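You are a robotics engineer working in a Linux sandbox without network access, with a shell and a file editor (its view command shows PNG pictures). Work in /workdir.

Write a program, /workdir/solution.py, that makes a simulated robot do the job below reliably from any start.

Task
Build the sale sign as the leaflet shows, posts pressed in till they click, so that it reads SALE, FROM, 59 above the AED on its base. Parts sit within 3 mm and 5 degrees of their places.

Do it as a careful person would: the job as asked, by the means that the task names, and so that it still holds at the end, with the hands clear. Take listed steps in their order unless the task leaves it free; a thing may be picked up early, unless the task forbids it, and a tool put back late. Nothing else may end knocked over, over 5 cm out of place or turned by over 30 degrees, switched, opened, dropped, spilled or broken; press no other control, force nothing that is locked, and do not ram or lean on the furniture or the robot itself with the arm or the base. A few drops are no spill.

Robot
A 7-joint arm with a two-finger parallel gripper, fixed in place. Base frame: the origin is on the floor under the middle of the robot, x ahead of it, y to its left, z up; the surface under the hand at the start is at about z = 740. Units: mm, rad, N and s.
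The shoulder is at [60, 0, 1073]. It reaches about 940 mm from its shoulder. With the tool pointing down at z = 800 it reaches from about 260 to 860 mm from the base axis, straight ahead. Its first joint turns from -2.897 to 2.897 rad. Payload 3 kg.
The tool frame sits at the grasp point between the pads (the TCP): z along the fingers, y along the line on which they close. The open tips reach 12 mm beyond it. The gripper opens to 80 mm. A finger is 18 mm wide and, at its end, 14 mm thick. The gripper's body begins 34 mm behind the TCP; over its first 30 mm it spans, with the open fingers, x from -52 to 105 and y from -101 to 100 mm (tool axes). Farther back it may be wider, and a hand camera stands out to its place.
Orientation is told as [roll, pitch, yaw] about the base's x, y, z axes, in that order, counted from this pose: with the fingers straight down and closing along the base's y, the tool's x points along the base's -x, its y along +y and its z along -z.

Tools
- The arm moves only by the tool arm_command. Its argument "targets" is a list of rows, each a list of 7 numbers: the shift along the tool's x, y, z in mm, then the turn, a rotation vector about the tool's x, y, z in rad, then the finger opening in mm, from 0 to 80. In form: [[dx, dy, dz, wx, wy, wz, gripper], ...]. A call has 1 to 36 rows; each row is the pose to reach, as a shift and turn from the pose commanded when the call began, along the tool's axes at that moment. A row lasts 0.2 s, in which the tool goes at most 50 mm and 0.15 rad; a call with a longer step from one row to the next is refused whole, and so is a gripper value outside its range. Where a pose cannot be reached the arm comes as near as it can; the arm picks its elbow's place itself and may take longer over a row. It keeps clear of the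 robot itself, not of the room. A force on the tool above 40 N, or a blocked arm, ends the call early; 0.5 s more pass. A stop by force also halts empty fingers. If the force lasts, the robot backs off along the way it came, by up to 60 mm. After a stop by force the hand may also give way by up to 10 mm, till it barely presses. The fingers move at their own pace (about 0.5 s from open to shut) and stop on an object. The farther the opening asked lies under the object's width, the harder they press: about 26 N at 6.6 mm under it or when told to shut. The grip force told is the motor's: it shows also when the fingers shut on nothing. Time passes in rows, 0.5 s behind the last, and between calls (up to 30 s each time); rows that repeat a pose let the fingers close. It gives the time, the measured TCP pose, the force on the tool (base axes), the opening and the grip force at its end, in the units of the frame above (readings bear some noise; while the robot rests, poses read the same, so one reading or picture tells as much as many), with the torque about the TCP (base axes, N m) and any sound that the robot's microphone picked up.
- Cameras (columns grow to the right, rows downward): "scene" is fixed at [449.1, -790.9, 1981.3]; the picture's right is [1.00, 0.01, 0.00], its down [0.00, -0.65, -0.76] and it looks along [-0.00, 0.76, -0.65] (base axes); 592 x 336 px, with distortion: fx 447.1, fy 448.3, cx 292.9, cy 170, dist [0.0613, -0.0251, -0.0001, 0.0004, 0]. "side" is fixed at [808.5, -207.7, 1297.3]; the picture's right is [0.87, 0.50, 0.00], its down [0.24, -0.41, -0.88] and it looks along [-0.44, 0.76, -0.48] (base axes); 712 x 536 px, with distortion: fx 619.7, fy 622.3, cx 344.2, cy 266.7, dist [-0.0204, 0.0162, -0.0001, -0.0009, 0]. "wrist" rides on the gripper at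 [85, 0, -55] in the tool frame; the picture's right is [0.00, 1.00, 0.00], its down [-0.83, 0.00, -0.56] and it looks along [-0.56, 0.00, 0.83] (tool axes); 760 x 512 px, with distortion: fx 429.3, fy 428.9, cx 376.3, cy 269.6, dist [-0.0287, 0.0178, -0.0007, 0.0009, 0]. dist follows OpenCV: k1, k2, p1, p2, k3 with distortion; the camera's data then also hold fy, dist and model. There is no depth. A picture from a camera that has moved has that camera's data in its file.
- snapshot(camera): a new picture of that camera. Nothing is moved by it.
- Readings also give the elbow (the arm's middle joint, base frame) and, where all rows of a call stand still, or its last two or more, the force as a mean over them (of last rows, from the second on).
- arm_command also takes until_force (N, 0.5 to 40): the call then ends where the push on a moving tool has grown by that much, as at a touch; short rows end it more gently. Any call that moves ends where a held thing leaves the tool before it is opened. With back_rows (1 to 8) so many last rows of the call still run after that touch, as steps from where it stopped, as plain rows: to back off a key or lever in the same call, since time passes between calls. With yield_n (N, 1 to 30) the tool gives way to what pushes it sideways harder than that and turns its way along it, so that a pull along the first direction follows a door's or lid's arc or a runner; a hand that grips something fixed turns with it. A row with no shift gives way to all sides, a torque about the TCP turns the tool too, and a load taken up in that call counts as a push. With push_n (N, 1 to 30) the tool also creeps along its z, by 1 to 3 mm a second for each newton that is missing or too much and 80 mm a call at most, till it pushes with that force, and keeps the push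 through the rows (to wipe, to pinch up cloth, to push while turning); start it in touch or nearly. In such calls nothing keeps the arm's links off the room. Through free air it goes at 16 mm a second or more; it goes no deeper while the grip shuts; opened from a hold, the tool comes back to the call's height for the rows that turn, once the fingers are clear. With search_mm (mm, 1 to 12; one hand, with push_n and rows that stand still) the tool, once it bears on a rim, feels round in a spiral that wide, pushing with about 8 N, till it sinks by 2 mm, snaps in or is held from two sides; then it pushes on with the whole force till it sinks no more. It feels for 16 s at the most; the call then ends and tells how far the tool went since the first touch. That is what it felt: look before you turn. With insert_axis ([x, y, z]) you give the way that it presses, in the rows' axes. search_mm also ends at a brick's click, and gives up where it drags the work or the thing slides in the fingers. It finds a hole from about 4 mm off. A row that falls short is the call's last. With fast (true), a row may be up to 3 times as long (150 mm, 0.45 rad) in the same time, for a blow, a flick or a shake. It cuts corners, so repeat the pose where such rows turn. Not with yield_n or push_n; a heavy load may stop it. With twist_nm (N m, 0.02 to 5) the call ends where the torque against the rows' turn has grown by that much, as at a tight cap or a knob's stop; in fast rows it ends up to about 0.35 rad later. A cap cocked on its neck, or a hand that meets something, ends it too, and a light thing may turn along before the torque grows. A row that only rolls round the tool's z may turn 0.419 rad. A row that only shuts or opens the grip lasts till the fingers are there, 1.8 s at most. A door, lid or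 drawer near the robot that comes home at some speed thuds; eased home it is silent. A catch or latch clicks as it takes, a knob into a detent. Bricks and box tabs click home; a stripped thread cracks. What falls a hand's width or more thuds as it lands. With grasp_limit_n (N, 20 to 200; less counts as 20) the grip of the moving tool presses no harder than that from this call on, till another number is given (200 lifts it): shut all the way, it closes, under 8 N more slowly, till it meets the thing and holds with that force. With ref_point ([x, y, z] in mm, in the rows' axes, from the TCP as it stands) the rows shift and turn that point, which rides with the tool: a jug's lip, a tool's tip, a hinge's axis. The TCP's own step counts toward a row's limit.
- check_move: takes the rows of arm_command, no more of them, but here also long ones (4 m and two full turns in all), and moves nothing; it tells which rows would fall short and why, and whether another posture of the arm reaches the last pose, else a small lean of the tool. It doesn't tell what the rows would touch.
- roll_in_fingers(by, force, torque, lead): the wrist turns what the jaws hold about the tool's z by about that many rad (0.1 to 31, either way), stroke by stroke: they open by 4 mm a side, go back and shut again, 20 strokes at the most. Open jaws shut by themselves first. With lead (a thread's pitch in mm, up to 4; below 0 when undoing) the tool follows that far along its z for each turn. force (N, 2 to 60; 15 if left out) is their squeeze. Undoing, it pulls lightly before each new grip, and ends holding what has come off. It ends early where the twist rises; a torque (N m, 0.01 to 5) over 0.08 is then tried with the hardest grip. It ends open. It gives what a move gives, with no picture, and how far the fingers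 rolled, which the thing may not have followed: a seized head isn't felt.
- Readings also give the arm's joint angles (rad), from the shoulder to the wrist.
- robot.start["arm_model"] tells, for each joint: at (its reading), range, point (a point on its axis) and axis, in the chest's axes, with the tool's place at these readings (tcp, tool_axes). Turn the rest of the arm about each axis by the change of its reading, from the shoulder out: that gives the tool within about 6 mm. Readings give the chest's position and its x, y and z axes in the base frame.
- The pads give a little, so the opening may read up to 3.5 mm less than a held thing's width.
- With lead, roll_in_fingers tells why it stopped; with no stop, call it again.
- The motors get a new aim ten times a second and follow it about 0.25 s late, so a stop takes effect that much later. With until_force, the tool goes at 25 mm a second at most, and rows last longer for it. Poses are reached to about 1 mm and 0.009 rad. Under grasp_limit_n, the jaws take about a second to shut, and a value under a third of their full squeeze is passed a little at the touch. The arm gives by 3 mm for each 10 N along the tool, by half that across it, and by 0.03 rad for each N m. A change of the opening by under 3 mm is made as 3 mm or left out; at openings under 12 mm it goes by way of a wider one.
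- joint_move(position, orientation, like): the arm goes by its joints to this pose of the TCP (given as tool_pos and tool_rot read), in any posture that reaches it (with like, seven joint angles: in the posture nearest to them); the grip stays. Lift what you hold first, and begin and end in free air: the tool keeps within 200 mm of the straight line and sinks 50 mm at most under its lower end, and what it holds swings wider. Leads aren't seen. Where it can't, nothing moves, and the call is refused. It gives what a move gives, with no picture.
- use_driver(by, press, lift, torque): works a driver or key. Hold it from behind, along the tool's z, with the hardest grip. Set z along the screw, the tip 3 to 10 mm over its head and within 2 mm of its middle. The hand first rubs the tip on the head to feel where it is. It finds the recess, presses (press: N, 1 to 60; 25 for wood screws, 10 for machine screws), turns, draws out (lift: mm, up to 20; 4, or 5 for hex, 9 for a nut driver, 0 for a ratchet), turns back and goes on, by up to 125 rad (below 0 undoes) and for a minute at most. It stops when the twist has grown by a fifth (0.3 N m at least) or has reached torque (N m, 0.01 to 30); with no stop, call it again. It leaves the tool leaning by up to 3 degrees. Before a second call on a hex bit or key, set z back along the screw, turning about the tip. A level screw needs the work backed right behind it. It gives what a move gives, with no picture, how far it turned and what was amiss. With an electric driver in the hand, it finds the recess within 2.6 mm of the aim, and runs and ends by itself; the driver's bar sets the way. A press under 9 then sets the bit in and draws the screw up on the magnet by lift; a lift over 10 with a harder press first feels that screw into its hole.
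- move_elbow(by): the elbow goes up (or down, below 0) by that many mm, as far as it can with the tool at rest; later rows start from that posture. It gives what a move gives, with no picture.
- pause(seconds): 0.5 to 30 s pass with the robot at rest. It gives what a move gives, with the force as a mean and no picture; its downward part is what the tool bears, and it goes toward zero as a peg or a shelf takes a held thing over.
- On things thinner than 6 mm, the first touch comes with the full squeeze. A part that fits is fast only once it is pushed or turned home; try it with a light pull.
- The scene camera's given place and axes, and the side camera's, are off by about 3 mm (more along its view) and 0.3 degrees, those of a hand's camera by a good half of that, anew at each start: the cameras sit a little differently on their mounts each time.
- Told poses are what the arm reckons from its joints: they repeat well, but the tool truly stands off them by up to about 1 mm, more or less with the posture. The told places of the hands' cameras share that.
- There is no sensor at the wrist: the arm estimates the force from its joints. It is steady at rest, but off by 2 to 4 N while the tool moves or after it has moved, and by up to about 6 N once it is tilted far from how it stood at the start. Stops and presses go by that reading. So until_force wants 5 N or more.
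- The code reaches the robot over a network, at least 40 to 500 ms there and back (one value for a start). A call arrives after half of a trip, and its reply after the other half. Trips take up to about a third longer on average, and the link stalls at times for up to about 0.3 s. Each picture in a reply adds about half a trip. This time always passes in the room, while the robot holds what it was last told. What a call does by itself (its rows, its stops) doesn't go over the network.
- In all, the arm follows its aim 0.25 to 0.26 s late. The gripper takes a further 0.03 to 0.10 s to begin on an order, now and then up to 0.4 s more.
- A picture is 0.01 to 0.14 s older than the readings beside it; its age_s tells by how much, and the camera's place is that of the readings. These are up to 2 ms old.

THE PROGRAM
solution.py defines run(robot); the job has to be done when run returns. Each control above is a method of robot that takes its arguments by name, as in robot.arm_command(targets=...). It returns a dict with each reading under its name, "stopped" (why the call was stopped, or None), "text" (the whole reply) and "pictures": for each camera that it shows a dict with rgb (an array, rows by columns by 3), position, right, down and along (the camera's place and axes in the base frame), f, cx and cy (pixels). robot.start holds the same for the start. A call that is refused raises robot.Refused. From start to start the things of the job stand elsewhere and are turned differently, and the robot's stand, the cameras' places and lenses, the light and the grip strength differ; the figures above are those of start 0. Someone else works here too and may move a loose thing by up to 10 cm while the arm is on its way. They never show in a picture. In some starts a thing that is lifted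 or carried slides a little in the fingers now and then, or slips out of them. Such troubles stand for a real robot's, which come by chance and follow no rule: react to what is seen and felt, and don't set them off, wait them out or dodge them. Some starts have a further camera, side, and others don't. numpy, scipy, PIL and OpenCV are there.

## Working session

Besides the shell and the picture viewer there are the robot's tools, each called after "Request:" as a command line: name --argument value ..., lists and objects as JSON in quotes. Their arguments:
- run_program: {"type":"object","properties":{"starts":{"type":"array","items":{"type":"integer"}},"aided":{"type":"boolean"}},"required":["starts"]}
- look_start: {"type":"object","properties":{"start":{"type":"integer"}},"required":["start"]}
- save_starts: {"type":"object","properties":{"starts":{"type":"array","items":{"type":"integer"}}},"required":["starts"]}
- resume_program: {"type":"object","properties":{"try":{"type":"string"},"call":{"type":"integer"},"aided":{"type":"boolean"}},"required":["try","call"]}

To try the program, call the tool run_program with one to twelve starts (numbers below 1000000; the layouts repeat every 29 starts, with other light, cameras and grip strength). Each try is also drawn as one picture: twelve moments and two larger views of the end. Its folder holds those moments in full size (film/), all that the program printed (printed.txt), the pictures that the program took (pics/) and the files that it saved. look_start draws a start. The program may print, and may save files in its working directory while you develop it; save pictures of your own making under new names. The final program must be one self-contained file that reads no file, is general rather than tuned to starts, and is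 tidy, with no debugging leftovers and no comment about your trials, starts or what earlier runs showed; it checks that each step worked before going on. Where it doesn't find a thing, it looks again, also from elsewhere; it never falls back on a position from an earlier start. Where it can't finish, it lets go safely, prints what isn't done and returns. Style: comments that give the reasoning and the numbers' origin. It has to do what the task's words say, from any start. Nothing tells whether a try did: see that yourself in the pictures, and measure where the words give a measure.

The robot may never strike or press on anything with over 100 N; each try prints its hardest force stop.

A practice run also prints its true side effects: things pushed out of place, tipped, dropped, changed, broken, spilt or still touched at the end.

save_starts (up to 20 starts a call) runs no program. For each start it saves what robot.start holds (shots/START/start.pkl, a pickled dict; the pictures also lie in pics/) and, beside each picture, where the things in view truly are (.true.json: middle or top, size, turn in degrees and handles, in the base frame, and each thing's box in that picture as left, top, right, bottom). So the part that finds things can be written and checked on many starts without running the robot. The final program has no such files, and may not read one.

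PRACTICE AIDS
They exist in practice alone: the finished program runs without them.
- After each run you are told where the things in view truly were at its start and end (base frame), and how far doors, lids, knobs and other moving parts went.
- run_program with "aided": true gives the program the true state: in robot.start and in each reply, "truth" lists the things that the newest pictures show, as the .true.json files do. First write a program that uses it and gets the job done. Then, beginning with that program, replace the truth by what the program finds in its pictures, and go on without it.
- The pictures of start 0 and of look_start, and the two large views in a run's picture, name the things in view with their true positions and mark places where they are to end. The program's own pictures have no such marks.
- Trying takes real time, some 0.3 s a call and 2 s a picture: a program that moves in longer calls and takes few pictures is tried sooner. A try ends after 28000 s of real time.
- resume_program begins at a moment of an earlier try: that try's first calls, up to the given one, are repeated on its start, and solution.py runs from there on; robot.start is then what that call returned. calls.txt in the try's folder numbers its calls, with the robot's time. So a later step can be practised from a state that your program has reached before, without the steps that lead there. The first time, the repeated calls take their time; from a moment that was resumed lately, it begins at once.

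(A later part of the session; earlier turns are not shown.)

```bash
cd /workdir && cat src/35_lost.py; cat dev/pair.py; cat dev/case.py; cat dev/t_d.py; cat dev/t_lost.py
```

```text
# ----------------------------------------------------------------------------
# Finding a part that has fallen and may lie any way
# ----------------------------------------------------------------------------

def known_edges(view, things):
    """A mask of the pixels that lie on the edges of these things."""
    mask = np.zeros(view.image.shape[:2], np.float32)
    for thing in things:
        _, pixels, way = outline(view, thing, things)
        cv2.polylines(mask, np.stack([pixels - 3 * way, pixels + 3 * way], 1).round().astype(np.int32), False, 1, 4)
    return mask


def strange_strokes(view, things):
    """Straight edges in the picture that no known thing accounts for: their two ends in pixels."""
    image = view.image
    channels = (255 * np.sqrt(image.mean(-1) / 255), 128 + 2 * (image[..., 0] - image[..., 2]))   # light, and hue
    found = [cv2.createLineSegmentDetector().detect(np.clip(c, 0, 255).astype(np.uint8))[0] for c in channels]
    ends = np.vstack([np.zeros((0, 1, 4))] + [f for f in found if f is not None]).reshape(-1, 2, 2)
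    ends = ends[norm(ends[:, 1] - ends[:, 0], axis=1) > 18]
    if not len(ends):
        return ends
    points = np.linspace(ends[:, 0], ends[:, 1], 9, axis=1)
    eye, way = view.rays(points[:, 4])
    foot = eye + way * (TABLE - eye[2]) / np.minimum(way[:, 2:], -0.01)
    open_table = view.shows(carry(inv(view.told @ view.mount), foot), [t for t in things if t.name == "leaflet"])
    ends = ends[open_table & (view.read(known_edges(view, things), points).mean(1) < 0.7)]
    return ends[np.argsort(-norm(ends[:, 1] - ends[:, 0], axis=1))[:40]]


def strange_lines(views, things):
    """Those edges in space, the clearest first: both ends slide along their rays till the other views agree."""
    heights = np.r_[np.arange(0, 60, 2.0), np.arange(60, 270, 4.0)]
    heights = TABLE + grid(heights, heights)
    lines = []
    for view in views:
        for stroke in strange_strokes(view, things):
            eye, way = view.rays(stroke)
            ends = eye + way * ((heights - eye[2]) / np.minimum(way[:, 2], -0.01))[..., None]
            length = norm(ends[:, 1] - ends[:, 0], axis=1)
            fits = (length < LONG + 15) & on_table_top(*ends.mean(1)[:, :2].T)
            if not fits.any():
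                continue
            ends, length, agree = ends[fits], length[fits], []
            for other in views:
                if other is not view:
                    pixels = other.project(np.linspace(ends[:, 0], ends[:, 1], 8, axis=1).reshape(-1, 3)).reshape(-1, 8, 2)
                    agree.append(other.edginess(pixels, unit(pixels[:, -1:] - pixels[:, :1]), 0.8).mean(1))
            score = np.sort(agree, axis=0)[-3:].mean(0) - 0.0003 * (ends[..., 2].mean(1) - TABLE)
            best = score.argmax()
            lines.append((score[best] * np.sqrt(length[best]), ends[best]))
    return [ends for _, ends in sorted(lines, key=lambda line: -line[0])]


def poses_along(line, shape):
    """All poses in which one of the shape's long edges runs along this line, and it stays above the table."""
    way, length, poses = unit(line[1] - line[0]), norm(line[1] - line[0]), []
    level = unit(np.cross(UP + (0.01, 0, 0), way))
    frame = pose(line.mean(0), np.array([way, level, np.cross(way, level)]).T)
    for k in np.nonzero(shape.size > max(length - 12, 30))[0]:
        axes = np.roll(np.eye(3), -k, axis=0)
        half, spare = axes @ shape.size / 2, max(shape.size[k] - length, 0) / 2 + 3
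        stick = half[1:].min() > 2         # a stick comes to rest on a face; a card may lean any way
        rolls = np.arange(0, 2 * np.pi, np.pi / 2 / (1 if stick else int(half[1:].max() / 2)))
        moves = frame @ twist(grid(np.arange(-spare, spare, 2.5), [0], [0], rolls, [0], [0]))
        for side in (1, -1) if stick else (1,):
            poses.append(moves @ at(0, half[1], side * half[2]) @ pose(axes=axes) @ at(*-shape.middle))
    poses = np.concatenate(poses or [np.zeros((0, 4, 4))])
    return poses[carry(poses, grid(*shape.hull[0].T))[..., 2].min(1) > TABLE - 6]


def rough_match(views, shape, poses):
    """How well the shape's main body shows at each pose, with no regard to what may stand before it."""
    body = Shape(shape.hull[:1], step=shape.size.max() / 10)
    weight, scores = np.sqrt(votes(body.along)), []
    for view in views:
        T = inv(view.told @ view.mount) @ poses
        points = carry(T, body.edge)
        pixels = view.pixels(points)
        way = unit(view.pixels(carry(T, body.edge + body.along)) - pixels)
        one, other = ((points * (carry(T, face) - T[:, None, :3, 3])).sum(-1) < 0 for face in body.faces)
        scores.append((view.edginess(pixels, way, 1.2) * (one | other)) @ weight / ((one | other) @ weight + 1e-9))
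    return np.sort(scores, axis=0)[-3:].mean(0)


def half_turns(shape):
    """The four poses that leave the shape's main body where it is."""
    turns = twist(np.c_[np.zeros((4, 3)), np.pi * np.eye(4)[:, 1:]])
    return at(*shape.middle) @ turns @ at(*-shape.middle)


def hone(views, part, things):
    """From a rough pose to a close one: across as a whole, then each end by itself, then lengthwise."""
    shape = part.shape
    k = shape.size.argmax()
    axes, half = np.roll(np.eye(3), -k, axis=0), shape.size[k] / 2
    middle = at(*shape.middle) @ inv(pose(axes=axes))      # a frame with its x along the part
    for reach, blur in ((14, 1.2), (5, 0.8)):
        steps = np.linspace(-reach, reach, 21)
        swings = grid([0], [0], [0], [0], steps / half / 2, steps / half / 2)
        for changes, end in ((grid([0], steps, steps, [0], [0], [0]), 0), (swings, half), (swings, -half),
                             (grid(np.arange(-2 * reach, 2 * reach + 0.1, 0.5), [0], [0], [0], [0], [0]), 0)):
            pivot = middle @ at(end)
            search_edges(views, part, pivot @ twist(changes) @ inv(pivot), things, blur=blur)
    turn = np.roll((0.02 if shape.size.min() > 4 else 0.05, 0.02, 0.02), k)
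    return fit_edges(views, [part], (2, 2, 2, *turn), things, (3, 2, 2))


def sunk(poses, shape, things):
    """How deep the shape would be in other things, at each pose."""
    return -distance(carry(np.array(poses), shape.skin[::len(shape.skin) // 100 + 1]), things + [TABLE_TOP], 30, exact=True).min(1)


def find_fallen(views, part, others, guesses=()):
    """Sets the part to the pose that the views bear out best, and gives the share of its edges met there."""
    shape, rough = part.shape, []
    for line in strange_lines(views, others)[:24]:
        poses = poses_along(line, shape)
        if len(poses):
            score = rough_match(views, shape, poses)
            best = np.argsort(-score)[:150]
            score = score[best] - 0.03 * np.maximum(sunk(poses[best], shape, others) - 3, 0)
            rough.append((score.max(), poses[best[score.argmax()]]))
    starts = list(guesses)
    for _, T in sorted(rough, key=lambda r: -r[0]):
        if len(starts) < 5 and all(norm(carry(T, shape.middle) - carry(other, shape.middle)) > 8 for other in starts):
            starts.append(T)
    # A post's ends differ, and so do its sides, but a rough match does not tell.
    turns = [at(yaw=yaw) @ turn for yaw in (0, np.pi / 2) for turn in half_turns(shape)[:2]] if shape in POSTS else [np.eye(4)]
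    found, known = [(0.0, None)], [known_edges(view, others) for view in views]
    for T, turn in itertools.product(starts, turns):
        part.local = T @ turn
        share, count = hone(views, part, others + [part])
        # Among many edges, some will fit anything: those that other things account for count for less.
        pixels = [outline(view, part, others + [part])[1] for view in views]
        shared = sum(view.read(mask, p[None]).sum() for view, mask, p in zip(views, known, pixels) if len(p)) / max(count, 1)
        depth = sunk([part.T], shape, others)[0]        # it has to rest on something, neither in it nor above it
        found.append((share * min(count / 150, 1) * (1 - 0.6 * shared) - 0.05 * max(depth - 2, -8 - depth, 0), part.T))
        log("  cand", share, count, shared, depth, found[-1][0], carry(part.T, shape.middle), part.T[2, :3])  #DBG
    share, part.local = max(found, key=lambda f: f[0])
    return share


from load import *
ims=[];lab=[]
for a in sys.argv[3:]:
    r,s,i=map(int,a.split(':')); v,S=restore(kept(r,s)[i]); ims.append(draw(v,S.things(but=[S.leaflet]),S.things(),2 if int(sys.argv[2])>760 else 1)); lab.append(a)
sheet(ims,'/workdir/v/sheet.png',int(sys.argv[1]),int(sys.argv[2]),lab)
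import load
from load import *
START=pickle.load(open(glob.glob('/workdir/shots/*/start.pkl')[0],'rb'))
def job_at(r,s,i):
    class R: start=START
    K=kept(r,s); v,S=restore(K[i]); J=Job(R); J.scene=S; J.planner=Planner(J.kinematics,S); J.arm.q=K[i]['q']; J.arm.T=J.arm.aim=K[i]['T']
    if S.room.local is None: S.room.local=find_table([restore(k)[0] for k in K[:6]],J.kinematics.shoulder,S.fixtures())
    if S.numbers[0].print is None:
        for k in K[::-1]:
            if k.get('prints'):
                for t,p in zip([S.base,S.holder,S.rack,S.bar]+S.parts,k['prints']): t.print=p
                break
    five,nine=(next(c for c in S.numbers if c.name==n) for n in '59'); base=S.base; outer=(-POST_X,POST_X)
    J.steps=[post_step(S.posts[0], base, outer), post_step(S.posts[1], base, [0]), post_step(S.posts[2], base, outer),card_step(five, base, -POST_X / 2, 0), card_step(nine, base, POST_X / 2, 0),card_step(S.strips[0], base, 0, 100), card_step(S.strips[1], base, 0, 140), bar_step(S.bar, base)]
    return J,v
from case import *
r,s,i=map(int,sys.argv[1:4])
J,v=job_at(r,s,i); S=J.scene; P=J.planner; step=next(st for st in J.steps if st.part.on is not S.base); part=step.part
print(part.name,part.T[2,:3].round(2),carry(part.T,part.shape.middle).round(0),part.read)
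def slide(th,pl): print('SLIDE',th.name,pl[1],(carry(pl[2],th.shape.middle)-carry(th.T,th.shape.middle)).round(0),pl[0].end[:3,2].round(2)); th.T=pl[2]; th in S.parts and setattr(th,'T',th.flat())
J.slide=slide
for n in range(7):
    t=time.time()
    try: tr=J.plan(step,[])
    except GiveUp as e: print(e,time.time()-t); break
    if not tr: print('  t',time.time()-t); continue
    print(tr.step.carrier.name,tr.hopeful,round(tr.cost,2),tr.grip[:3,3].round(0),'take',(part.T@tr.grip)[:3,2].round(2),'put',(tr.step.carrier.T@tr.place@tr.grip)[:3,2].round(2),tr.place[:3,3].round(0),tr.place[2,:3].round(1),'t %.1f'%(time.time()-t))
    if tr.step.carrier is S.base: break
    part.on,part.local=None,tr.step.carrier.T@tr.place
    if tr.step.carrier is not TABLE_TOP: part.read=True
    S.seat(part)
import load
from load import *
load.VERBOSE=len(sys.argv)>1 and sys.argv[1]=='v'
CASES=eval(open('cases.txt').read())
if len(sys.argv)>2: CASES=[CASES[i] for i in eval(sys.argv[2])]
ims=[]
for r,s,idx,p in CASES:
    K=kept(r,s); views=[restore(K[i])[0] for i in idx]; S=restore(K[idx[-1]])[1]
    part=S.posts[p] if not isinstance(p,str) else next(c for c in S.parts+[S.bar] if c.name==p)
    part.on=None; part.local=None; part.held=False
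    S.review(views,part)
    t=time.time(); sh=find_fallen(views,part,S.things()); 
    nm={'5':'five','9':'nine','FROM':'red word','SALE':'white word','top bar':'top bar',0:'long post',1:'short post',2:'long post'}[p]
    if part.local is None: print(r,s,idx,'none'); continue
    c=carry(part.T,(part.shape.low+part.shape.high)/2); tr=[x for i in idx for x in K[i]['truth'] or [] if nm in x['name']]
    print(r,s,idx,p,'score %.2f'%sh,'err',min([norm(c-x['centre']) for x in tr] or [np.nan]).round(1),'t %.1f'%(time.time()-t))
    for v in views[:2]:
        c=np.clip(v.project(carry(part.T,part.shape.middle)[None])[0].astype(int),0,v.size)*2; im=np.pad(draw(v,[part],S.things(),2),((300,300),(300,300),(0,0)))
        ims.append(im[c[1]:c[1]+600,c[0]:c[0]+600])
sheet(ims,'/workdir/v/sheet.png',6,280,list(range(len(ims))))
```

```bash
cd /workdir/dev && sed -n '/FORCED DROP/,$p' ../runs/025_start13/log.txt | cut -c1-170 | head -60; python pair.py 3 620 25:13:37 25:13:38 25:13:39 25:7:30 25:7:31 25:7:32
```

```text
  200 #36 FORCED DROP 0.81 [435.5 455.6 1137.4]
  200 #36 TROUBLE the 5 slipped out of the fingers
  200 #36 search 5 [435.7 454.8 1094.8]
  201 #36 way 2 (1188 1197) [0.87 -0.09 0.01 1.96 0.00 1.43 -0.00]
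  208 #37 way 2 (1147 1147) [0.79 0.05 -0.01 1.81 -0.15 1.31 -1.36]
  212 #38 way 2 (1196 1197) [0.97 0.05 0.02 1.81 0.15 1.31 1.36]
  220 #39   cand 0.53 151 0.49 -30.00 -0.73 [443.3 463.0 1096.4] [-0.04 -0.16 0.99]
  220 #39   cand 0.52 222 0.74 2.56 0.26 [428.9 430.6 825.3] [-0.07 0.08 0.99]
  220 #39   cand 0.52 222 0.74 2.56 0.26 [428.9 430.6 825.3] [-0.07 0.08 0.99]
  220 #39   cand 0.51 342 0.80 3.99 0.17 [443.6 637.9 791.2] [-0.03 0.29 0.96]
  220 #39   cand 0.54 410 0.79 -10.20 0.18 [428.3 634.1 819.5] [0.06 0.41 -0.91]
  220 #39 found 3 0.26 [428.9 430.6 825.3] (([429.0 459.0 803.0] 14))
  220 #39 way 2 (1147 1290) [1.44 -0.38 -0.07 1.91 -0.03 1.55 0.02]
  227 #40 way 2 (1290 1290) [1.04 -0.38 -0.07 1.91 -0.03 1.55 0.02]
  230 #41 way 2 (1290 1290) [0.64 -0.38 -0.07 1.91 -0.03 1.55 0.02]
  233 #42 way 2 (1290 1290) [0.24 -0.38 -0.07 1.91 -0.03 1.55 0.02]
  236 #43 way 2 (1289 1290) [-0.16 -0.38 -0.07 1.91 -0.03 1.55 0.02]
  239 #44   cand 0.33 441 0.10 -30.00 -0.79 [437.1 450.9 1095.2] [0.02 0.01 1.00]
  239 #44   cand 0.56 484 0.57 3.88 0.27 [423.4 416.0 819.1] [0.10 -0.16 0.98]
  239 #44   cand 0.56 484 0.57 3.88 0.27 [423.4 416.0 819.1] [0.10 -0.16 0.98]
  239 #44   cand 0.44 447 0.87 12.20 -0.30 [439.3 638.5 781.0] [0.18 0.32 0.93]
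  239 #44   cand 0.50 576 0.87 6.44 0.02 [619.3 387.5 807.5] [-0.49 0.54 0.68]
  239 #44 found 5 0.27 [423.4 416.0 819.1] (([429.0 459.0 803.0] 14))
  239 #44 way 2 (1290 1220) [-0.71 -0.04 0.01 1.74 0.00 1.39 0.00]
  246 #45 way 2 (1221 1220) [-0.11 -0.04 0.01 1.74 0.00 1.39 0.00]
  250 #46 way 2 (1220 1220) [0.34 -0.04 0.01 1.74 0.00 1.39 0.00]
  253 #47 way 2 (1220 1220) [0.74 -0.04 0.01 1.74 0.00 1.39 0.00]
  256 #48 way 2 (1221 1220) [1.14 -0.04 0.01 1.74 0.00 1.39 0.00]
  260 #49 way 2 (1220 1220) [1.59 -0.04 0.01 1.74 0.00 1.39 0.00]
  263 #50   cand 0.39 295 0.16 -30.00 -0.75 [430.2 454.6 1095.2] [0.17 -0.11 0.98]
  263 #50   cand 0.69 158 0.53 2.92 0.42 [428.0 436.0 824.8] [-0.02 0.04 1.00]
  263 #50   cand 0.69 158 0.53 2.92 0.42 [428.0 436.0 824.8] [-0.02 0.04 1.00]
  263 #50   cand 0.48 413 0.71 1.46 0.27 [432.6 655.5 805.1] [-0.04 0.31 0.95]
  263 #50   cand 0.85 158 1.00 12.42 -0.18 [436.7 652.3 735.1] [0.01 0.99 -0.12]
  263 #50 found 6 0.42 [428.0 436.0 824.8] (([429.0 459.0 803.0] 14))
  263 #50 way 2 (1221 1063) [0.86 0.16 0.01 2.00 -0.00 1.14 0.00]
  273 #51 way 2 (1063 1013) [0.89 0.14 -0.01 2.04 -0.17 1.01 -1.20]
  278 #52 way 2 (1014 1063) [0.85 0.14 0.01 2.04 0.17 1.01 1.20]
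  285 #53   cand 0.35 185 0.68 2.42 0.19 [428.7 431.8 822.8] [-0.05 0.09 0.99]
  285 #53   cand 0.62 227 0.84 3.99 0.21 [439.5 646.2 782.3] [0.87 -0.45 -0.20]
  285 #53   cand 0.47 189 0.74 16.88 -0.48 [443.5 660.7 763.6] [0.88 0.44 0.18]
  285 #53   cand 0.52 185 0.73 3.75 0.20 [416.7 643.4 748.1] [0.22 0.97 -0.06]
  285 #53   cand 0.85 143 1.35 5.01 0.00 [626.0 474.9 742.5] [0.14 0.99 -0.03]
  285 #53 found 3 0.21 [439.5 646.2 782.3] (([429.0 459.0 803.0] 14))
  285 #53 GIVEUP cannot find the 5
  294 #54 rss 306
```

View /workdir/v/sheet.png

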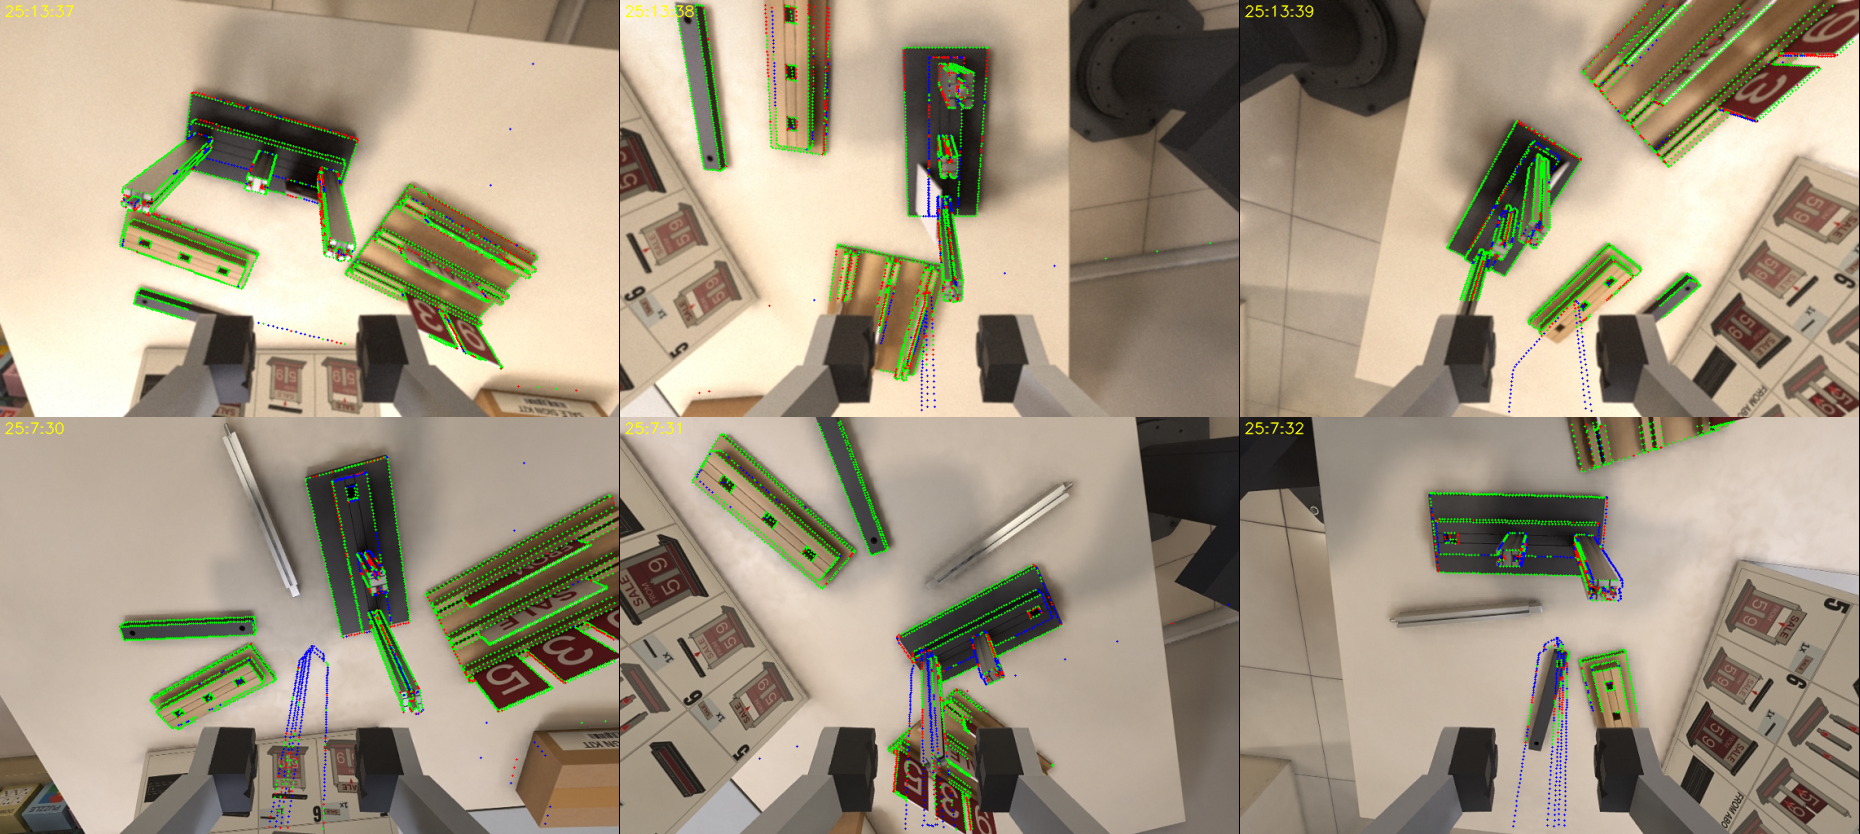

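```bash
cd /workdir/dev && sed -n '/TROUBLE/,$p' ../runs/025_start7/log.txt | grep -v way | cut -c1-170 | head -90; cat cases.txt
```

```text
  195 #29 TROUBLE the second long post slipped out of the fingers
  195 #29 search second long post [527.9 369.7 1017.3]
  214 #32   cand 0.23 1105 0.22 -30.00 -0.90 [529.9 366.6 1020.4] [-0.14 0.02 0.99]
  214 #32   cand 0.24 1019 0.26 -30.00 -0.90 [537.2 363.5 1016.7] [-0.14 0.06 -0.99]
  214 #32   cand 0.21 966 0.14 -30.00 -0.90 [540.0 383.4 1019.1] [-0.02 0.07 1.00]
  214 #32   cand 0.33 894 0.11 -30.00 -0.79 [540.2 380.5 1019.0] [-0.05 -0.00 -1.00]
  214 #32   cand 0.29 1333 0.28 2.85 0.20 [398.8 317.9 874.1] [0.08 -0.12 0.99]
  214 #32   cand 0.27 1289 0.30 1.71 0.22 [400.2 319.7 873.9] [0.14 0.11 -0.98]
  214 #32   cand 0.27 1256 0.29 5.24 0.06 [400.2 317.2 862.7] [-0.12 -0.04 0.99]
  214 #32   cand 0.18 1101 0.31 3.67 0.06 [397.9 314.9 864.9] [-0.08 0.13 -0.99]
  214 #32   cand 0.29 1333 0.28 2.85 0.20 [398.8 317.9 874.1] [0.08 -0.12 0.99]
  214 #32   cand 0.27 1289 0.30 1.71 0.22 [400.2 319.7 873.9] [0.14 0.11 -0.98]
  214 #32   cand 0.27 1256 0.29 5.24 0.06 [400.2 317.2 862.7] [-0.12 -0.04 0.99]
  214 #32   cand 0.18 1101 0.31 3.67 0.06 [397.9 314.9 864.9] [-0.08 0.13 -0.99]
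  214 #32   cand 0.65 486 0.26 1.44 0.55 [807.2 334.9 864.4] [0.04 -0.10 0.99]
  214 #32   cand 0.62 479 0.26 1.33 0.53 [806.7 334.2 864.4] [0.04 0.09 -0.99]
  214 #32   cand 0.51 510 0.26 2.50 0.41 [807.0 318.0 864.8] [0.09 0.05 0.99]
  214 #32   cand 0.48 539 0.25 3.47 0.33 [805.3 318.1 864.9] [0.10 -0.03 -0.99]
  214 #32   cand 0.43 859 0.86 4.92 0.07 [734.1 321.5 757.2] [0.06 -1.00 -0.05]
  214 #32   cand 0.43 795 0.64 5.31 0.10 [733.1 321.5 746.7] [-0.03 1.00 -0.05]
  214 #32   cand 0.40 1208 0.42 5.85 0.11 [732.2 316.9 752.8] [-1.00 0.02 -0.08]
  214 #32   cand 0.51 979 0.48 10.71 -0.07 [733.3 320.7 741.0] [-1.00 -0.04 0.01]
  214 #32 found 3 0.55 [807.2 334.7 861.9] (([486.0 452.0 868.0] 0))
  227 #33   cand 0.33 902 0.19 1.11 0.30 [802.7 340.5 862.6] [0.11 -0.14 0.98]
  227 #33   cand 0.40 884 0.20 1.90 0.35 [804.5 339.9 863.8] [0.09 0.14 -0.99]
  227 #33   cand 0.36 1021 0.22 1.67 0.32 [798.8 347.1 863.0] [-0.16 -0.13 0.98]
  227 #33   cand 0.37 1008 0.22 3.43 0.25 [800.0 347.5 861.3] [-0.16 0.12 -0.98]
  227 #33   cand 0.40 1070 0.71 6.65 -0.00 [733.9 321.6 755.6] [0.04 -1.00 -0.08]
  227 #33   cand 0.49 1047 0.46 4.46 0.23 [729.0 321.6 750.8] [-0.02 1.00 -0.02]
  227 #33   cand 0.43 1477 0.56 4.48 0.16 [733.4 320.8 757.3] [-1.00 0.03 -0.07]
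  227 #33   cand 0.37 1442 0.52 11.86 -0.24 [734.6 320.7 751.6] [-0.99 0.02 0.13]
  227 #33   cand 0.40 1525 0.56 4.51 0.14 [732.9 320.8 757.9] [-1.00 0.03 -0.08]
  227 #33   cand 0.45 1474 0.40 11.37 -0.13 [739.5 316.4 746.2] [-1.00 -0.05 -0.07]
  227 #33   cand 0.56 1365 0.68 0.39 0.33 [732.4 318.2 762.9] [-0.05 1.00 -0.00]
  227 #33   cand 0.47 1001 0.42 4.87 0.21 [729.0 321.8 748.6] [0.02 -1.00 -0.04]
  227 #33   cand 0.49 1085 0.45 13.79 -0.23 [728.4 323.1 747.4] [0.02 -0.99 0.14]
  227 #33   cand 0.50 1047 0.46 4.38 0.24 [729.0 321.6 750.8] [-0.02 1.00 -0.02]
  227 #33   cand 0.44 1269 0.41 17.70 -0.45 [727.6 321.3 743.0] [-0.99 0.03 0.10]
  227 #33   cand 0.47 1413 0.48 6.04 0.13 [731.4 328.3 758.6] [-1.00 -0.01 -0.05]
  227 #33   cand 0.45 847 0.30 8.72 0.03 [745.6 324.6 748.6] [0.01 -0.99 0.10]
  227 #33   cand 0.43 905 0.54 18.41 -0.53 [743.3 328.5 747.0] [0.01 0.98 -0.18]
  227 #33   cand 0.42 885 0.56 11.24 -0.19 [743.9 326.3 749.3] [-1.00 0.00 0.10]
  227 #33   cand 0.42 832 0.59 12.20 -0.24 [744.9 328.3 750.0] [-0.99 -0.00 -0.12]
  227 #33 found 4 0.35 [804.4 340.3 866.3] (([486.0 452.0 868.0] 0))
  258 #38   cand 0.51 1289 0.22 2.85 0.40 [804.6 338.5 865.2] [0.06 -0.15 0.99]
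  258 #38   cand 0.46 1313 0.21 -0.86 0.40 [812.7 335.4 865.6] [-0.04 0.16 -0.99]
  258 #38   cand 0.54 1360 0.22 0.79 0.47 [811.7 344.0 864.4] [-0.20 0.03 0.98]
  258 #38   cand 0.48 1352 0.23 1.23 0.41 [810.3 340.8 864.3] [-0.16 -0.03 -0.99]
  258 #38   cand 0.58 729 0.79 21.46 -0.67 [676.1 267.3 737.8] [-0.00 -0.99 0.12]
  258 #38   cand 0.47 1661 0.85 6.57 0.00 [672.5 261.6 749.8] [-0.01 1.00 0.00]
  258 #38   cand 0.40 1932 0.45 7.86 -0.00 [670.9 259.4 751.1] [-0.99 -0.11 -0.01]
  258 #38   cand 0.41 1889 0.45 7.77 0.01 [670.7 259.7 751.0] [-0.99 0.11 0.02]
  258 #38   cand 0.54 1385 0.82 8.59 -0.05 [733.5 323.2 745.3] [-0.02 1.00 -0.06]
  258 #38   cand 0.51 1338 0.84 6.89 0.01 [731.0 323.9 748.7] [-0.01 -1.00 -0.01]
  258 #38   cand 0.53 948 0.72 5.30 0.14 [736.4 337.4 755.8] [1.00 -0.01 -0.05]
  258 #38   cand 0.36 336 0.50 18.70 -0.58 [740.5 339.8 739.5] [1.00 0.01 0.07]
  258 #38   cand 0.48 1748 0.69 6.79 0.04 [729.5 327.6 763.9] [1.00 -0.04 -0.02]
  258 #38   cand 0.44 1692 0.64 6.47 0.05 [728.1 327.9 766.4] [1.00 0.03 -0.02]
  258 #38   cand 0.50 1553 0.82 3.13 0.20 [730.0 321.4 756.4] [0.03 -1.00 -0.02]
  258 #38   cand 0.49 1362 0.85 4.43 0.12 [730.7 322.0 752.8] [0.01 1.00 -0.06]
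  258 #38   cand 0.61 842 0.85 27.37 -0.97 [675.9 267.5 737.8] [-0.01 -0.98 0.17]
  258 #38   cand 0.36 1523 0.85 10.90 -0.27 [669.9 256.6 755.0] [0.07 0.98 -0.18]
  258 #38   cand 0.34 1677 0.46 7.90 -0.05 [667.7 256.6 762.9] [-0.98 0.00 0.21]
  258 #38   cand 0.42 1698 0.54 10.39 -0.14 [663.4 252.8 752.3] [-0.99 -0.03 -0.12]
  258 #38 found 5 0.47 [811.5 343.6 861.9] (([486.0 452.0 868.0] 0))
  278 #39   cand 0.42 1769 0.20 1.42 0.37 [812.9 345.7 863.6] [-0.22 0.04 0.98]
  278 #39   cand 0.39 1760 0.22 1.30 0.34 [811.2 340.1 864.2] [-0.14 -0.04 -0.99]
  278 #39   cand 0.45 1715 0.17 3.23 0.34 [813.5 347.6 861.6] [-0.02 0.27 0.96]
  278 #39   cand 0.44 1711 0.18 2.17 0.39 [810.2 348.7 863.6] [-0.04 -0.28 -0.96]
  278 #39   cand 0.51 1535 0.74 9.17 -0.08 [733.9 323.8 744.5] [0.03 -1.00 -0.07]
  278 #39   cand 0.46 1513 0.77 6.22 0.04 [732.2 324.0 747.8] [0.02 1.00 -0.01]
  278 #39   cand 0.43 2190 0.54 4.92 0.15 [733.2 319.6 748.5] [-1.00 -0.07 -0.02]
  278 #39   cand 0.46 2124 0.55 4.84 0.17 [729.5 322.1 748.2] [-1.00 0.02 -0.01]
  278 #39   cand 0.50 1651 0.63 6.38 0.09 [675.8 260.4 746.9] [-0.01 -1.00 -0.01]
  278 #39   cand 0.51 1465 0.83 11.36 -0.21 [672.8 263.3 742.9] [0.00 1.00 -0.06]
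  278 #39   cand 0.38 1958 0.46 7.96 -0.02 [670.9 259.3 751.3] [-0.99 -0.11 -0.01]
  278 #39   cand 0.40 1935 0.44 7.87 0.00 [670.7 259.7 751.0] [-0.99 0.11 0.01]
  278 #39   cand 0.46 2176 0.63 -3.58 0.29 [723.4 317.4 767.4] [-0.99 -0.11 0.03]
  278 #39   cand 0.42 2106 0.65 -3.23 0.25 [721.0 317.8 771.1] [-0.99 0.11 -0.07]
  278 #39   cand 0.55 1891 0.78 4.62 0.16 [722.8 322.0 760.1] [-0.06 0.99 0.12]
  278 #39   cand 0.55 1870 0.73 0.60 0.31 [723.6 320.9 766.3] [-0.07 -0.99 -0.08]
  278 #39   cand 0.38 2161 0.64 4.57 0.11 [729.6 322.2 752.4] [1.00 0.04 -0.00]
  278 #39   cand 0.43 2078 0.62 4.41 0.15 [728.2 322.2 753.4] [1.00 0.01 -0.03]
  278 #39   cand 0.53 1786 0.73 6.31 0.08 [725.5 321.8 753.6] [0.07 -0.99 0.13]
  278 #39   cand 0.50 1647 0.75 6.99 0.03 [729.9 323.9 751.0] [0.02 1.00 -0.02]
  278 #39 found 6 0.39 [810.4 349.4 866.0] (([486.0 452.0 868.0] 0))
  321 #45   cand 0.54 1017 0.19 3.26 0.42 [820.6 350.8 860.2] [-0.30 0.08 0.95]
  321 #45   cand 0.48 1039 0.20 1.71 0.42 [812.8 347.7 863.0] [-0.25 -0.02 -0.97]
  321 #45   cand 0.50 918 0.22 6.41 0.21 [815.5 345.2 866.2] [0.03 0.28 0.96]
  321 #45   cand 0.43 934 0.21 1.78 0.38 [813.5 343.7 865.1] [0.01 -0.24 -0.97]
[(13,14,(14,15,16),0),(13,10,(-4,-3,-2),2),(13,13,(-4,-3,-2),0),(16,14,(12,13),'5'),
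(19,1,(44,45,46),'5'),(19,1,(47,48,49),'5'),(19,1,(56,57,58),'5'),(19,1,(59,60,61),'5'),(19,1,(69,70,71),'5'),(19,1,(72,73,74),'5'),
(19,8,(52,53,54),'5'),(19,8,(55,56,57),'5'),(19,8,(78,79,80),'9'),(19,8,(81,82,83),'9')]
```

```bash
cd /workdir && cat src/30_vision.py
```

```text
# ----------------------------------------------------------------------------
# Seeing
# ----------------------------------------------------------------------------

# The wrist camera as told: it aims at the point 70 mm beyond the TCP.
CAMERA_SLANT = np.arctan2(85, 125)
CAMERA = twist([85, 0, -54.6, 0, -CAMERA_SLANT, 0]) @ at(yaw=np.pi / 2)


def finger_boxes(opening):
    """The fingers in the tool frame: pads, and the wider knuckles behind them."""
    return np.array([box(half, (side * (opening / 2 + inner), side * (opening / 2 + outer)), z)
                     for side in (-1, 1) for half, inner, outer, z in ((9, 0, 15, (-9, 12)), (12, 5, 27, (-36, -9)))])


def hidden(points, eye, boxes, grow):
    """Which points have one of the boxes between them and the eye."""
    if len(points) > 10000:     # in halves, to spare memory
        return np.concatenate([hidden(half, eye, boxes, grow) for half in np.array_split(points, 2)])
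    way = eye - points
    way = np.where(abs(way) < 1e-9, 1e-9, way)[:, None]
    t0, t1 = (boxes[:, 0] - grow - points[:, None]) / way, (boxes[:, 1] + grow - points[:, None]) / way
    enter, leave = np.minimum(t0, t1).max(-1), np.maximum(t0, t1).min(-1)
    return ((enter < leave) & (leave > 0.002) & (enter < 1)).any(1)


class View:
    """One picture of the wrist camera. `mount` leads from its told pose to its true one."""

    def __init__(self, picture, opening, mount):
        self.lens, self.opening, self.mount = picture, opening, mount
        self.told = pose(picture["position"], np.array([picture["right"], picture["down"], picture["along"]]).T)
        self.hand = self.told @ inv(CAMERA)
        self.image = cv2.GaussianBlur(picture["rgb"].astype(np.float32), (0, 0), 0.7)
        self.size = np.array(self.image.shape[1::-1])

    def place(self, thing, T=None):
        """The thing's pose in the camera's frame."""
        return inv((CAMERA if thing.held else self.told) @ self.mount) @ (thing.T if T is None else T)

    def pixels(self, points):
        """Camera frame to pixels, by OpenCV's lens model."""
        lens = self.lens
        k1, k2, p1, p2, k3 = lens["dist"]
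        depth = np.maximum(points[..., 2], 1)
        x, y = np.clip(points[..., 0] / depth, -1.5, 1.5), np.clip(points[..., 1] / depth, -1.5, 1.5)
        r = x * x + y * y
        gain = 1 + r * (k1 + r * (k2 + r * k3))
        return np.stack([lens["cx"] + lens["f"] * (x * gain + 2 * p1 * x * y + p2 * (r + 2 * x * x)),
                         lens["cy"] + lens["fy"] * (y * gain + p1 * (r + 2 * y * y) + 2 * p2 * x * y)], -1)

    def project(self, points):
        return self.pixels(carry(inv(self.told @ self.mount), points))

    def rays(self, pixels):
        """The camera's place and the directions of these pixels, in the base frame."""
        lens, camera = self.lens, self.told @ self.mount
        matrix = np.array([[lens["f"], 0, lens["cx"]], [0, lens["fy"], lens["cy"]], [0, 0, 1]])
        flat = cv2.undistortPoints(np.array(pixels, float)[:, None], matrix, np.array(lens["dist"], float))[:, 0]
        way = np.c_[flat, np.ones(len(flat))] @ camera[:3, :3].T
        return camera[:3, 3], way / norm(way, axis=1, keepdims=True)

    def read(self, image, pixels):
        """The image at an array of pixels (rows x columns x 2)."""
        image = np.asarray(image, np.float32)
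        return np.concatenate([cv2.remap(image, part, None, cv2.INTER_LINEAR, borderMode=cv2.BORDER_REPLICATE)
                               for part in np.array_split(pixels.astype(np.float32), len(pixels) // 30000 + 1)])

    def shows(self, points, things):
        """Which points (camera frame) lie in the picture, with no finger and no thing before them."""
        pixels = self.pixels(points)
        seen = ((pixels > 5) & (pixels < self.size - 6)).all(1)
        blocks = [(CAMERA @ self.mount, finger_boxes(self.opening), 1.5)]
        blocks += [(inv(self.place(thing)), thing.shape.boxes, -0.05) for thing in things]
        for T, boxes, grow in blocks:
            seen[seen] = ~hidden(carry(T, points[seen]), T[:3, 3], boxes, grow)
        return seen

    @functools.lru_cache(maxsize=8)
    def slopes(self, blur):
        """Products of the slopes along x and y (xx, xy, yy), summed over the colours."""
        dx, dy = (cv2.Sobel(self.image, -1, *d, scale=1 / 8) for d in ((1, 0), (0, 1)))
        products = np.dstack([(dx * dx).sum(-1), (dx * dy).sum(-1), (dy * dy).sum(-1)])
        return np.pad(cv2.GaussianBlur(products, (0, 0), blur)[1:-1, 1:-1], ((1, 1), (1, 1), (0, 0)))

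    def edginess(self, pixels, way, blur):
        """From 0 to 1: how clearly an edge runs this way through each pixel."""
        wx, wy = way[..., 0], way[..., 1]
        xx, xy, yy = self.read(self.slopes(blur), pixels).transpose(2, 0, 1)
        slope = np.sqrt(np.maximum((xx - yy) * (wy * wy - wx * wx) - 4 * xy * wx * wy, 0))     # across, less along
        return slope / (slope + 6)

    def colours(self):
        """Masks by colour, and how warm each pixel is. All is taken relative to the table, so light and cast drop out."""
        pixels = grid(np.arange(0, self.size[0], 6), np.arange(0, self.size[1] * 0.72, 6))
        eye, way = self.rays(pixels)
        radius = norm((eye + way * (TABLE - eye[2]) / np.minimum(way[:, 2:], -0.01))[:, :2], axis=1)
        logs = np.log(cv2.GaussianBlur(self.image, (0, 0), 0.8) + 4)
        column, row = pixels[(radius > 350) & (radius < 1100)].astype(int).T
        sample = logs[row, column] if len(row) > 200 else logs[::6, ::6].reshape(-1, 3)
        logs -= np.median(sample[sample.sum(1) >= np.median(sample.sum(1))], 0)
        light, warm, yellow = logs.mean(-1), logs[..., 0] - logs[..., 1], logs[..., 1] - logs[..., 2]
        # Typical (light, warm, yellow): black plastic (-0.9, -0.04, -0.14), wood (-0.85, 0.2, 0.3),
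        # red print (-1.5, 1.0, 0), metal (-0.45, 0.04, 0.08), shadows down to (-0.4, 0, 0).
        return {"black": (light < -0.5) & (warm + yellow < 0.0),
                "wood": (warm + yellow > 0.27) & (yellow > 0.12),
                "red": (warm > 0.45) & (yellow < 0.15),
                "warmth": warm}


def colour_share(views, thing, points, colour, things):
    """The share of the visible ones among these points of a thing that have the colour, and their count."""
    values = [np.zeros(0)]
    for view in views:
        p = carry(view.place(thing), points)
        p = p[view.shows(p, things)]
        if len(p):
            values.append(view.read(view.colours[colour], view.pixels(p)[None])[0])
    values = np.concatenate(values)
    return values.sum() / max(len(values), 1), len(values)


def print_of(views, card, things):
    """How warm the card's front is every 2 mm; NaN where no view shows it at a fair angle."""
    width, _, height = card.shape.size
    points = grid(np.arange(7 - width / 2, width / 2 - 6, 2), [-1.6], np.arange(4, height - 3, 2))
    total, count = np.zeros((2, len(points)))
    for view in views:
        T = view.place(card)
        p = carry(T, points)
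        seen = view.shows(p, things) & (unit(p) @ T[:3, 1] > 0.3)
        total += seen * view.read(view.colours["warmth"], view.pixels(p)[None])[0]
        count += seen
    return np.where(count > 0, total / np.maximum(count, 1), np.nan)


def print_match(views, card, things):
    """How well the card's front, at its supposed pose, agrees with its known print: 1 is perfect, 0 not at all."""
    seen = print_of(views, card, things)
    both = np.isfinite(seen + card.print)
    if both.sum() < 150 or seen[both].std() < 0.06:      # a plain back varies less than that, a print by 0.3
        return 0.0
    return float(np.corrcoef(seen[both], card.print[both])[0, 1])


def outline(view, thing, things):
    """The thing's edge points that the view shows: their numbers, pixels and directions in the picture."""
    T, shape = view.place(thing), thing.shape
    index = np.nonzero(view.shows(carry(T, shape.edge), things))[0]
    pixels = view.pixels(carry(T, shape.edge[index]))
    way = view.pixels(carry(T, shape.edge[index] + shape.along[index])) - pixels
    return index, pixels, way / (norm(way, axis=1, keepdims=True) + 1e-9)


def nearest_edges(view, pixels, way, reach):
    """Looks across each predicted edge point for the true edge: where it is, the normal, and a weight."""
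    normal = way[:, ::-1] * (-1, 1)
    steps = np.arange(-reach - 1, reach + 1.01, 0.5)
    across = pixels[:, None] + normal[:, None] * steps[:, None]
    profile = sum(view.read(view.image, across + k * way[:, None]) for k in (-1.5, -0.5, 0.5, 1.5)) / 4
    slope = norm(profile[:, 2:] - profile[:, :-2], axis=-1)
    steps, middle = steps[2:-2], slope[:, 1:-1]
    merit = ((middle >= slope[:, :-2]) & (middle > slope[:, 2:])) * np.sqrt(middle) * np.exp(-(steps / reach) ** 2)
    best, rows = merit.argmax(1), np.arange(len(pixels))
    before, peak, after = (slope[rows, best + k] for k in range(3))
    offset = steps[best] + np.clip(0.25 * (before - after) / np.minimum(before - 2 * peak + after, -1e-6), -0.5, 0.5)
    weight = np.clip((peak - 2.5) / 12, 0, 1) * (merit.max(1) > 0)      # grain alone gives slopes up to 2.5
    return pixels + normal * offset[:, None], normal, weight


def votes(along):
    """Weights that give the edges of each direction an equal say: long ones alone do not show a shift along them."""
    weight = along @ (1 / np.maximum(along.sum(0), 12))
    return weight / weight.sum()


def changed(thing, T, change):
    """A standing thing moves about its own origin, a held one about the point between the pads."""
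    return change @ T if thing.held else T @ change


def fit_edges(views, group, spread, things, reaches=(4, 3, 2, 2), mount_spread=(0,) * 6):
    """Moves the first of a group (the rest stand in it) till all their edges lie on the picture's.

    The spreads say how far each of the six freedoms may be expected to be off; with a spread for
    the camera's mount, that is fitted too. Gives the share of the visible edge points that then
    meet an edge, and how many are visible.
    """
    thing = group[0]
    start, mount = thing.T, views[0].mount
    spread = np.r_[spread, mount_spread]
    free = np.nonzero(spread)[0]

    def settle(x):
        change = np.zeros(12)
        change[free] = x * spread[free]
        thing.T = changed(thing, start, twist(change[:6]))
        for view in views:
            view.mount = mount @ twist(change[6:])

    def misses(x, matches):
        settle(x)
        return np.concatenate([((view.pixels(carry(view.place(member), points)) - found) * normal).sum(1)
                               for view, member, points, found, normal, _ in matches])

    x = np.zeros(len(free))
    for reach in reaches:
        settle(x)
        outlines = [(view, member, *outline(view, member, things)) for view in views for member in group]
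        matches = [(view, member, member.shape.edge[index], *nearest_edges(view, pixels, way, reach))
                   for view, member, index, pixels, way in outlines if len(index)]
        if not matches:
            return 0.0, 0
        strength = np.concatenate([match[-1] for match in matches])
        miss = misses(x, matches)
        J = np.stack([(misses(x + step * 1e-3, matches) - miss) * 1e3 for step in np.eye(len(x))], 1)
        step = np.zeros(len(x))
        for _ in range(8):          # least squares that lets go of far-off points
            weight = strength / (1 + ((miss + J @ step) / (0.25 * reach)) ** 2)
            step = np.linalg.solve(J.T @ (J * weight[:, None]) + np.eye(len(x)), -J.T @ (weight * miss) - x)
        x += step
    met = np.minimum(strength * 4, 1) * (abs(misses(x, matches)) < 1)
    return float(met @ votes(np.vstack([member.shape.along[index] for _, member, index, _, _ in outlines]))), len(met)


def search_edges(views, thing, changes, things, cost=0.0, blur=1.0):
    """Tries the thing at each of these changes of its pose and leaves it where its edges show best."""
    poses = changed(thing, thing.T, twist(changes) if np.ndim(changes) == 2 else changes)
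    total, count = np.zeros(len(poses)), 0
    for view in views:
        index, _, way = outline(view, thing, things)
        keep = slice(None, None, len(index) // 400 + 1)
        index, way = index[keep], way[keep]
        if len(index):
            weight = votes(thing.shape.along[index]) * len(index)
            for i in range(0, len(poses), 500):       # in batches, to spare memory
                pixels = view.pixels(carry(view.place(thing, poses[i:i + 500]), thing.shape.edge[index]))
                total[i:i + 500] += view.edginess(pixels, way, blur) @ weight
            count += len(index)
    thing.T = poses[np.argmax(total / max(count, 1) - cost)]


def flat_changes(reach, step, turn, turn_step):
    """Shifts and turns on the table, up to this reach and turn."""
    shifts, turns = np.arange(-reach, reach + 1e-6, step), np.arange(-turn, turn + 1e-6, turn_step)
    return grid(shifts, shifts, [0], [0], [0], turns)


MAP_CELL = 4.0
MAP_X, MAP_Y = np.arange(-250, 1100, MAP_CELL), np.arange(-750, 1100, MAP_CELL)


def colour_map(views, colour, height, things):
    """A plan of the table at this height: +1 where the views show the colour, -1 where not, 0 unseen."""
    points = grid(MAP_X, MAP_Y, [TABLE + height])
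    total, count = np.zeros(len(points)), np.zeros(len(points))
    for view in views:
        p = carry(inv(view.told @ view.mount), points)
        seen = view.shows(p, things)
        pixels = view.pixels(p).reshape(len(MAP_X), len(MAP_Y), 2)
        total += seen * (2 * view.read(view.colours[colour], pixels).ravel() - 1)
        count += seen
    return (total / np.maximum(count, 1)).reshape(len(MAP_X), len(MAP_Y)).astype(np.float32)


def find_patches(plan, half_x, half_y, allowed, count=3):
    """The poses at which a rectangle is best filled with the plan's colour and ringed by others."""
    radius = int((np.hypot(half_x, half_y) + 24) / MAP_CELL)
    cells = grid(*[np.arange(-radius, radius + 1) * MAP_CELL] * 2, [0])
    best, best_yaw = np.full(plan.shape, -1.0), np.zeros(plan.shape)
    for yaw in np.arange(0, np.pi, np.pi / 60):
        beyond = (abs(carry(at(yaw=-yaw), cells)[:, :2]) - (half_x, half_y)).max(1).reshape(2 * radius + 1, -1)
        inside, ring = beyond < 0, (beyond > 3) & (beyond < 20)
        score = cv2.filter2D(plan, -1, (inside / inside.sum() - ring / ring.sum()) / 2, borderType=cv2.BORDER_CONSTANT)
        best_yaw[score > best] = yaw
        best = np.maximum(best, score)
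    x, y = np.meshgrid(MAP_X, MAP_Y, indexing="ij")
    best[~allowed(x, y)] = -1
    found = []
    while len(found) < count and best.max() > 0.4:
        cell = np.unravel_index(best.argmax(), best.shape)
        found.append((float(best[cell]), at(x[cell], y[cell], TABLE, best_yaw[cell])))
        best[np.hypot(x - x[cell], y - y[cell]) < 60] = -1
    return found


def find_table(views, shoulder, things):
    """The pose of the table top: the rectangle of its size, facing the robot and under these things, whose sides show best."""
    shifts, found = np.arange(-480, 481, 4.0), []
    for bearing in np.arange(-0.9, 1.7, 0.01):
        frame, best = at(*shoulder[:2], TABLE, bearing - np.pi / 2) @ at(y=300 + TABLE_HALF[1]), []
        for across, along in ((0, 1), (1, 0)):
            shift, side, share = grid(shifts, (-1, 1), np.linspace(-0.8, 0.8, 12)).T
            p = np.outer(shift + side * TABLE_HALF[across], frame[:3, across]) + np.outer(share * TABLE_HALF[along], frame[:3, along])
            score = -sum((100.0 * (abs((inv(frame) @ thing.T)[across, 3] - shifts) > TABLE_HALF[across]) for thing in things), 0 * shifts)
            for view in views:
                pixels = view.project(frame[:3, 3] + p).reshape(len(shifts), 2, -1, 2)
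                way = unit(np.gradient(pixels, axis=2))
                score += view.edginess(pixels.reshape(len(shifts), -1, 2), way.reshape(len(shifts), -1, 2), 1.5).sum(1)
            best.append((score.max(), shifts[score.argmax()]))
        found.append((best[0][0] + best[1][0], frame @ at(best[0][1], best[1][1])))
    log("table", np.sort([f[0] for f in found])[[-1, -10, 90]])  #DBG
    return max(found, key=lambda f: f[0])[1]


def find_leaflet(views):
    """The leaflet, as an obstacle: its print is matched between views, and a leaning board laid through it."""
    sift = cv2.SIFT_create(1500)
    marks = []
    for view in views:
        keys, traits = sift.detectAndCompute(cv2.cvtColor(view.lens["rgb"], cv2.COLOR_RGB2GRAY), None)
        if len(keys) > 1:
            marks.append((*view.rays([key.pt for key in keys]), traits))
    points = [np.zeros((0, 3))]
    for (eye_a, ways_a, traits_a), (eye_b, ways_b, traits_b) in itertools.combinations(marks, 2):
        pairs = [(m.queryIdx, m.trainIdx) for m, second in cv2.BFMatcher().knnMatch(traits_a, traits_b, 2)
                 if m.distance < 0.85 * second.distance]
        if pairs and norm(eye_a - eye_b) > 60:
            a, b = ways_a[[i for i, _ in pairs]], ways_b[[j for _, j in pairs]]
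            normal = np.cross(a, b)
            size = norm(normal, axis=1) + 1e-9
            depth = (np.cross(eye_b - eye_a, b) * normal).sum(1) / size ** 2
            meet = abs(normal @ (eye_b - eye_a)) / size < 4         # the two rays pass within 4 mm
            points.append((eye_a + a * depth[:, None])[meet & (depth > 200)])
    points = np.vstack(points)
    points = points[(points[:, 2] > TABLE + 15) & (points[:, 2] < TABLE + 275)]
    best = (0, None, None, None)
    for yaw in np.arange(-np.pi, np.pi, 0.02):
        p = carry(at(z=-TABLE, yaw=-yaw), points)
        foot = p[:, 1] - p[:, 2] * np.tan(LEAFLET_LEAN)      # where the board's lower edge would be
        votes = abs(foot[:, None] - foot[::4]) < 8
        if votes.size and votes.sum(0).max() > best[0]:
            on_board = votes[:, votes.sum(0).argmax()]
            best = (on_board.sum(), yaw, np.median(foot[on_board]), p[on_board])
    count, yaw, foot, p = best
    if count < 30 or np.ptp(p[:, 2]) < 120:
        return None
    p = p[abs(p[:, 0] - np.median(p[:, 0])) < LEAFLET_SIZE[0] * 0.8]
    left, right = np.percentile(p[:, 0], (2, 98))
    # It is somewhere between the two places at which it would still cover all that was matched.
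    span = (min(left, right - LEAFLET_SIZE[0] + 20), max(right, left + LEAFLET_SIZE[0] - 20))
    return Thing("leaflet", Shape([box(span, (-4, 60), (0, LEAFLET_SIZE[1] + 5))], step=50),
                 at(z=TABLE, yaw=yaw) @ twist([0, foot, 0, -LEAFLET_LEAN, 0, 0]))
```

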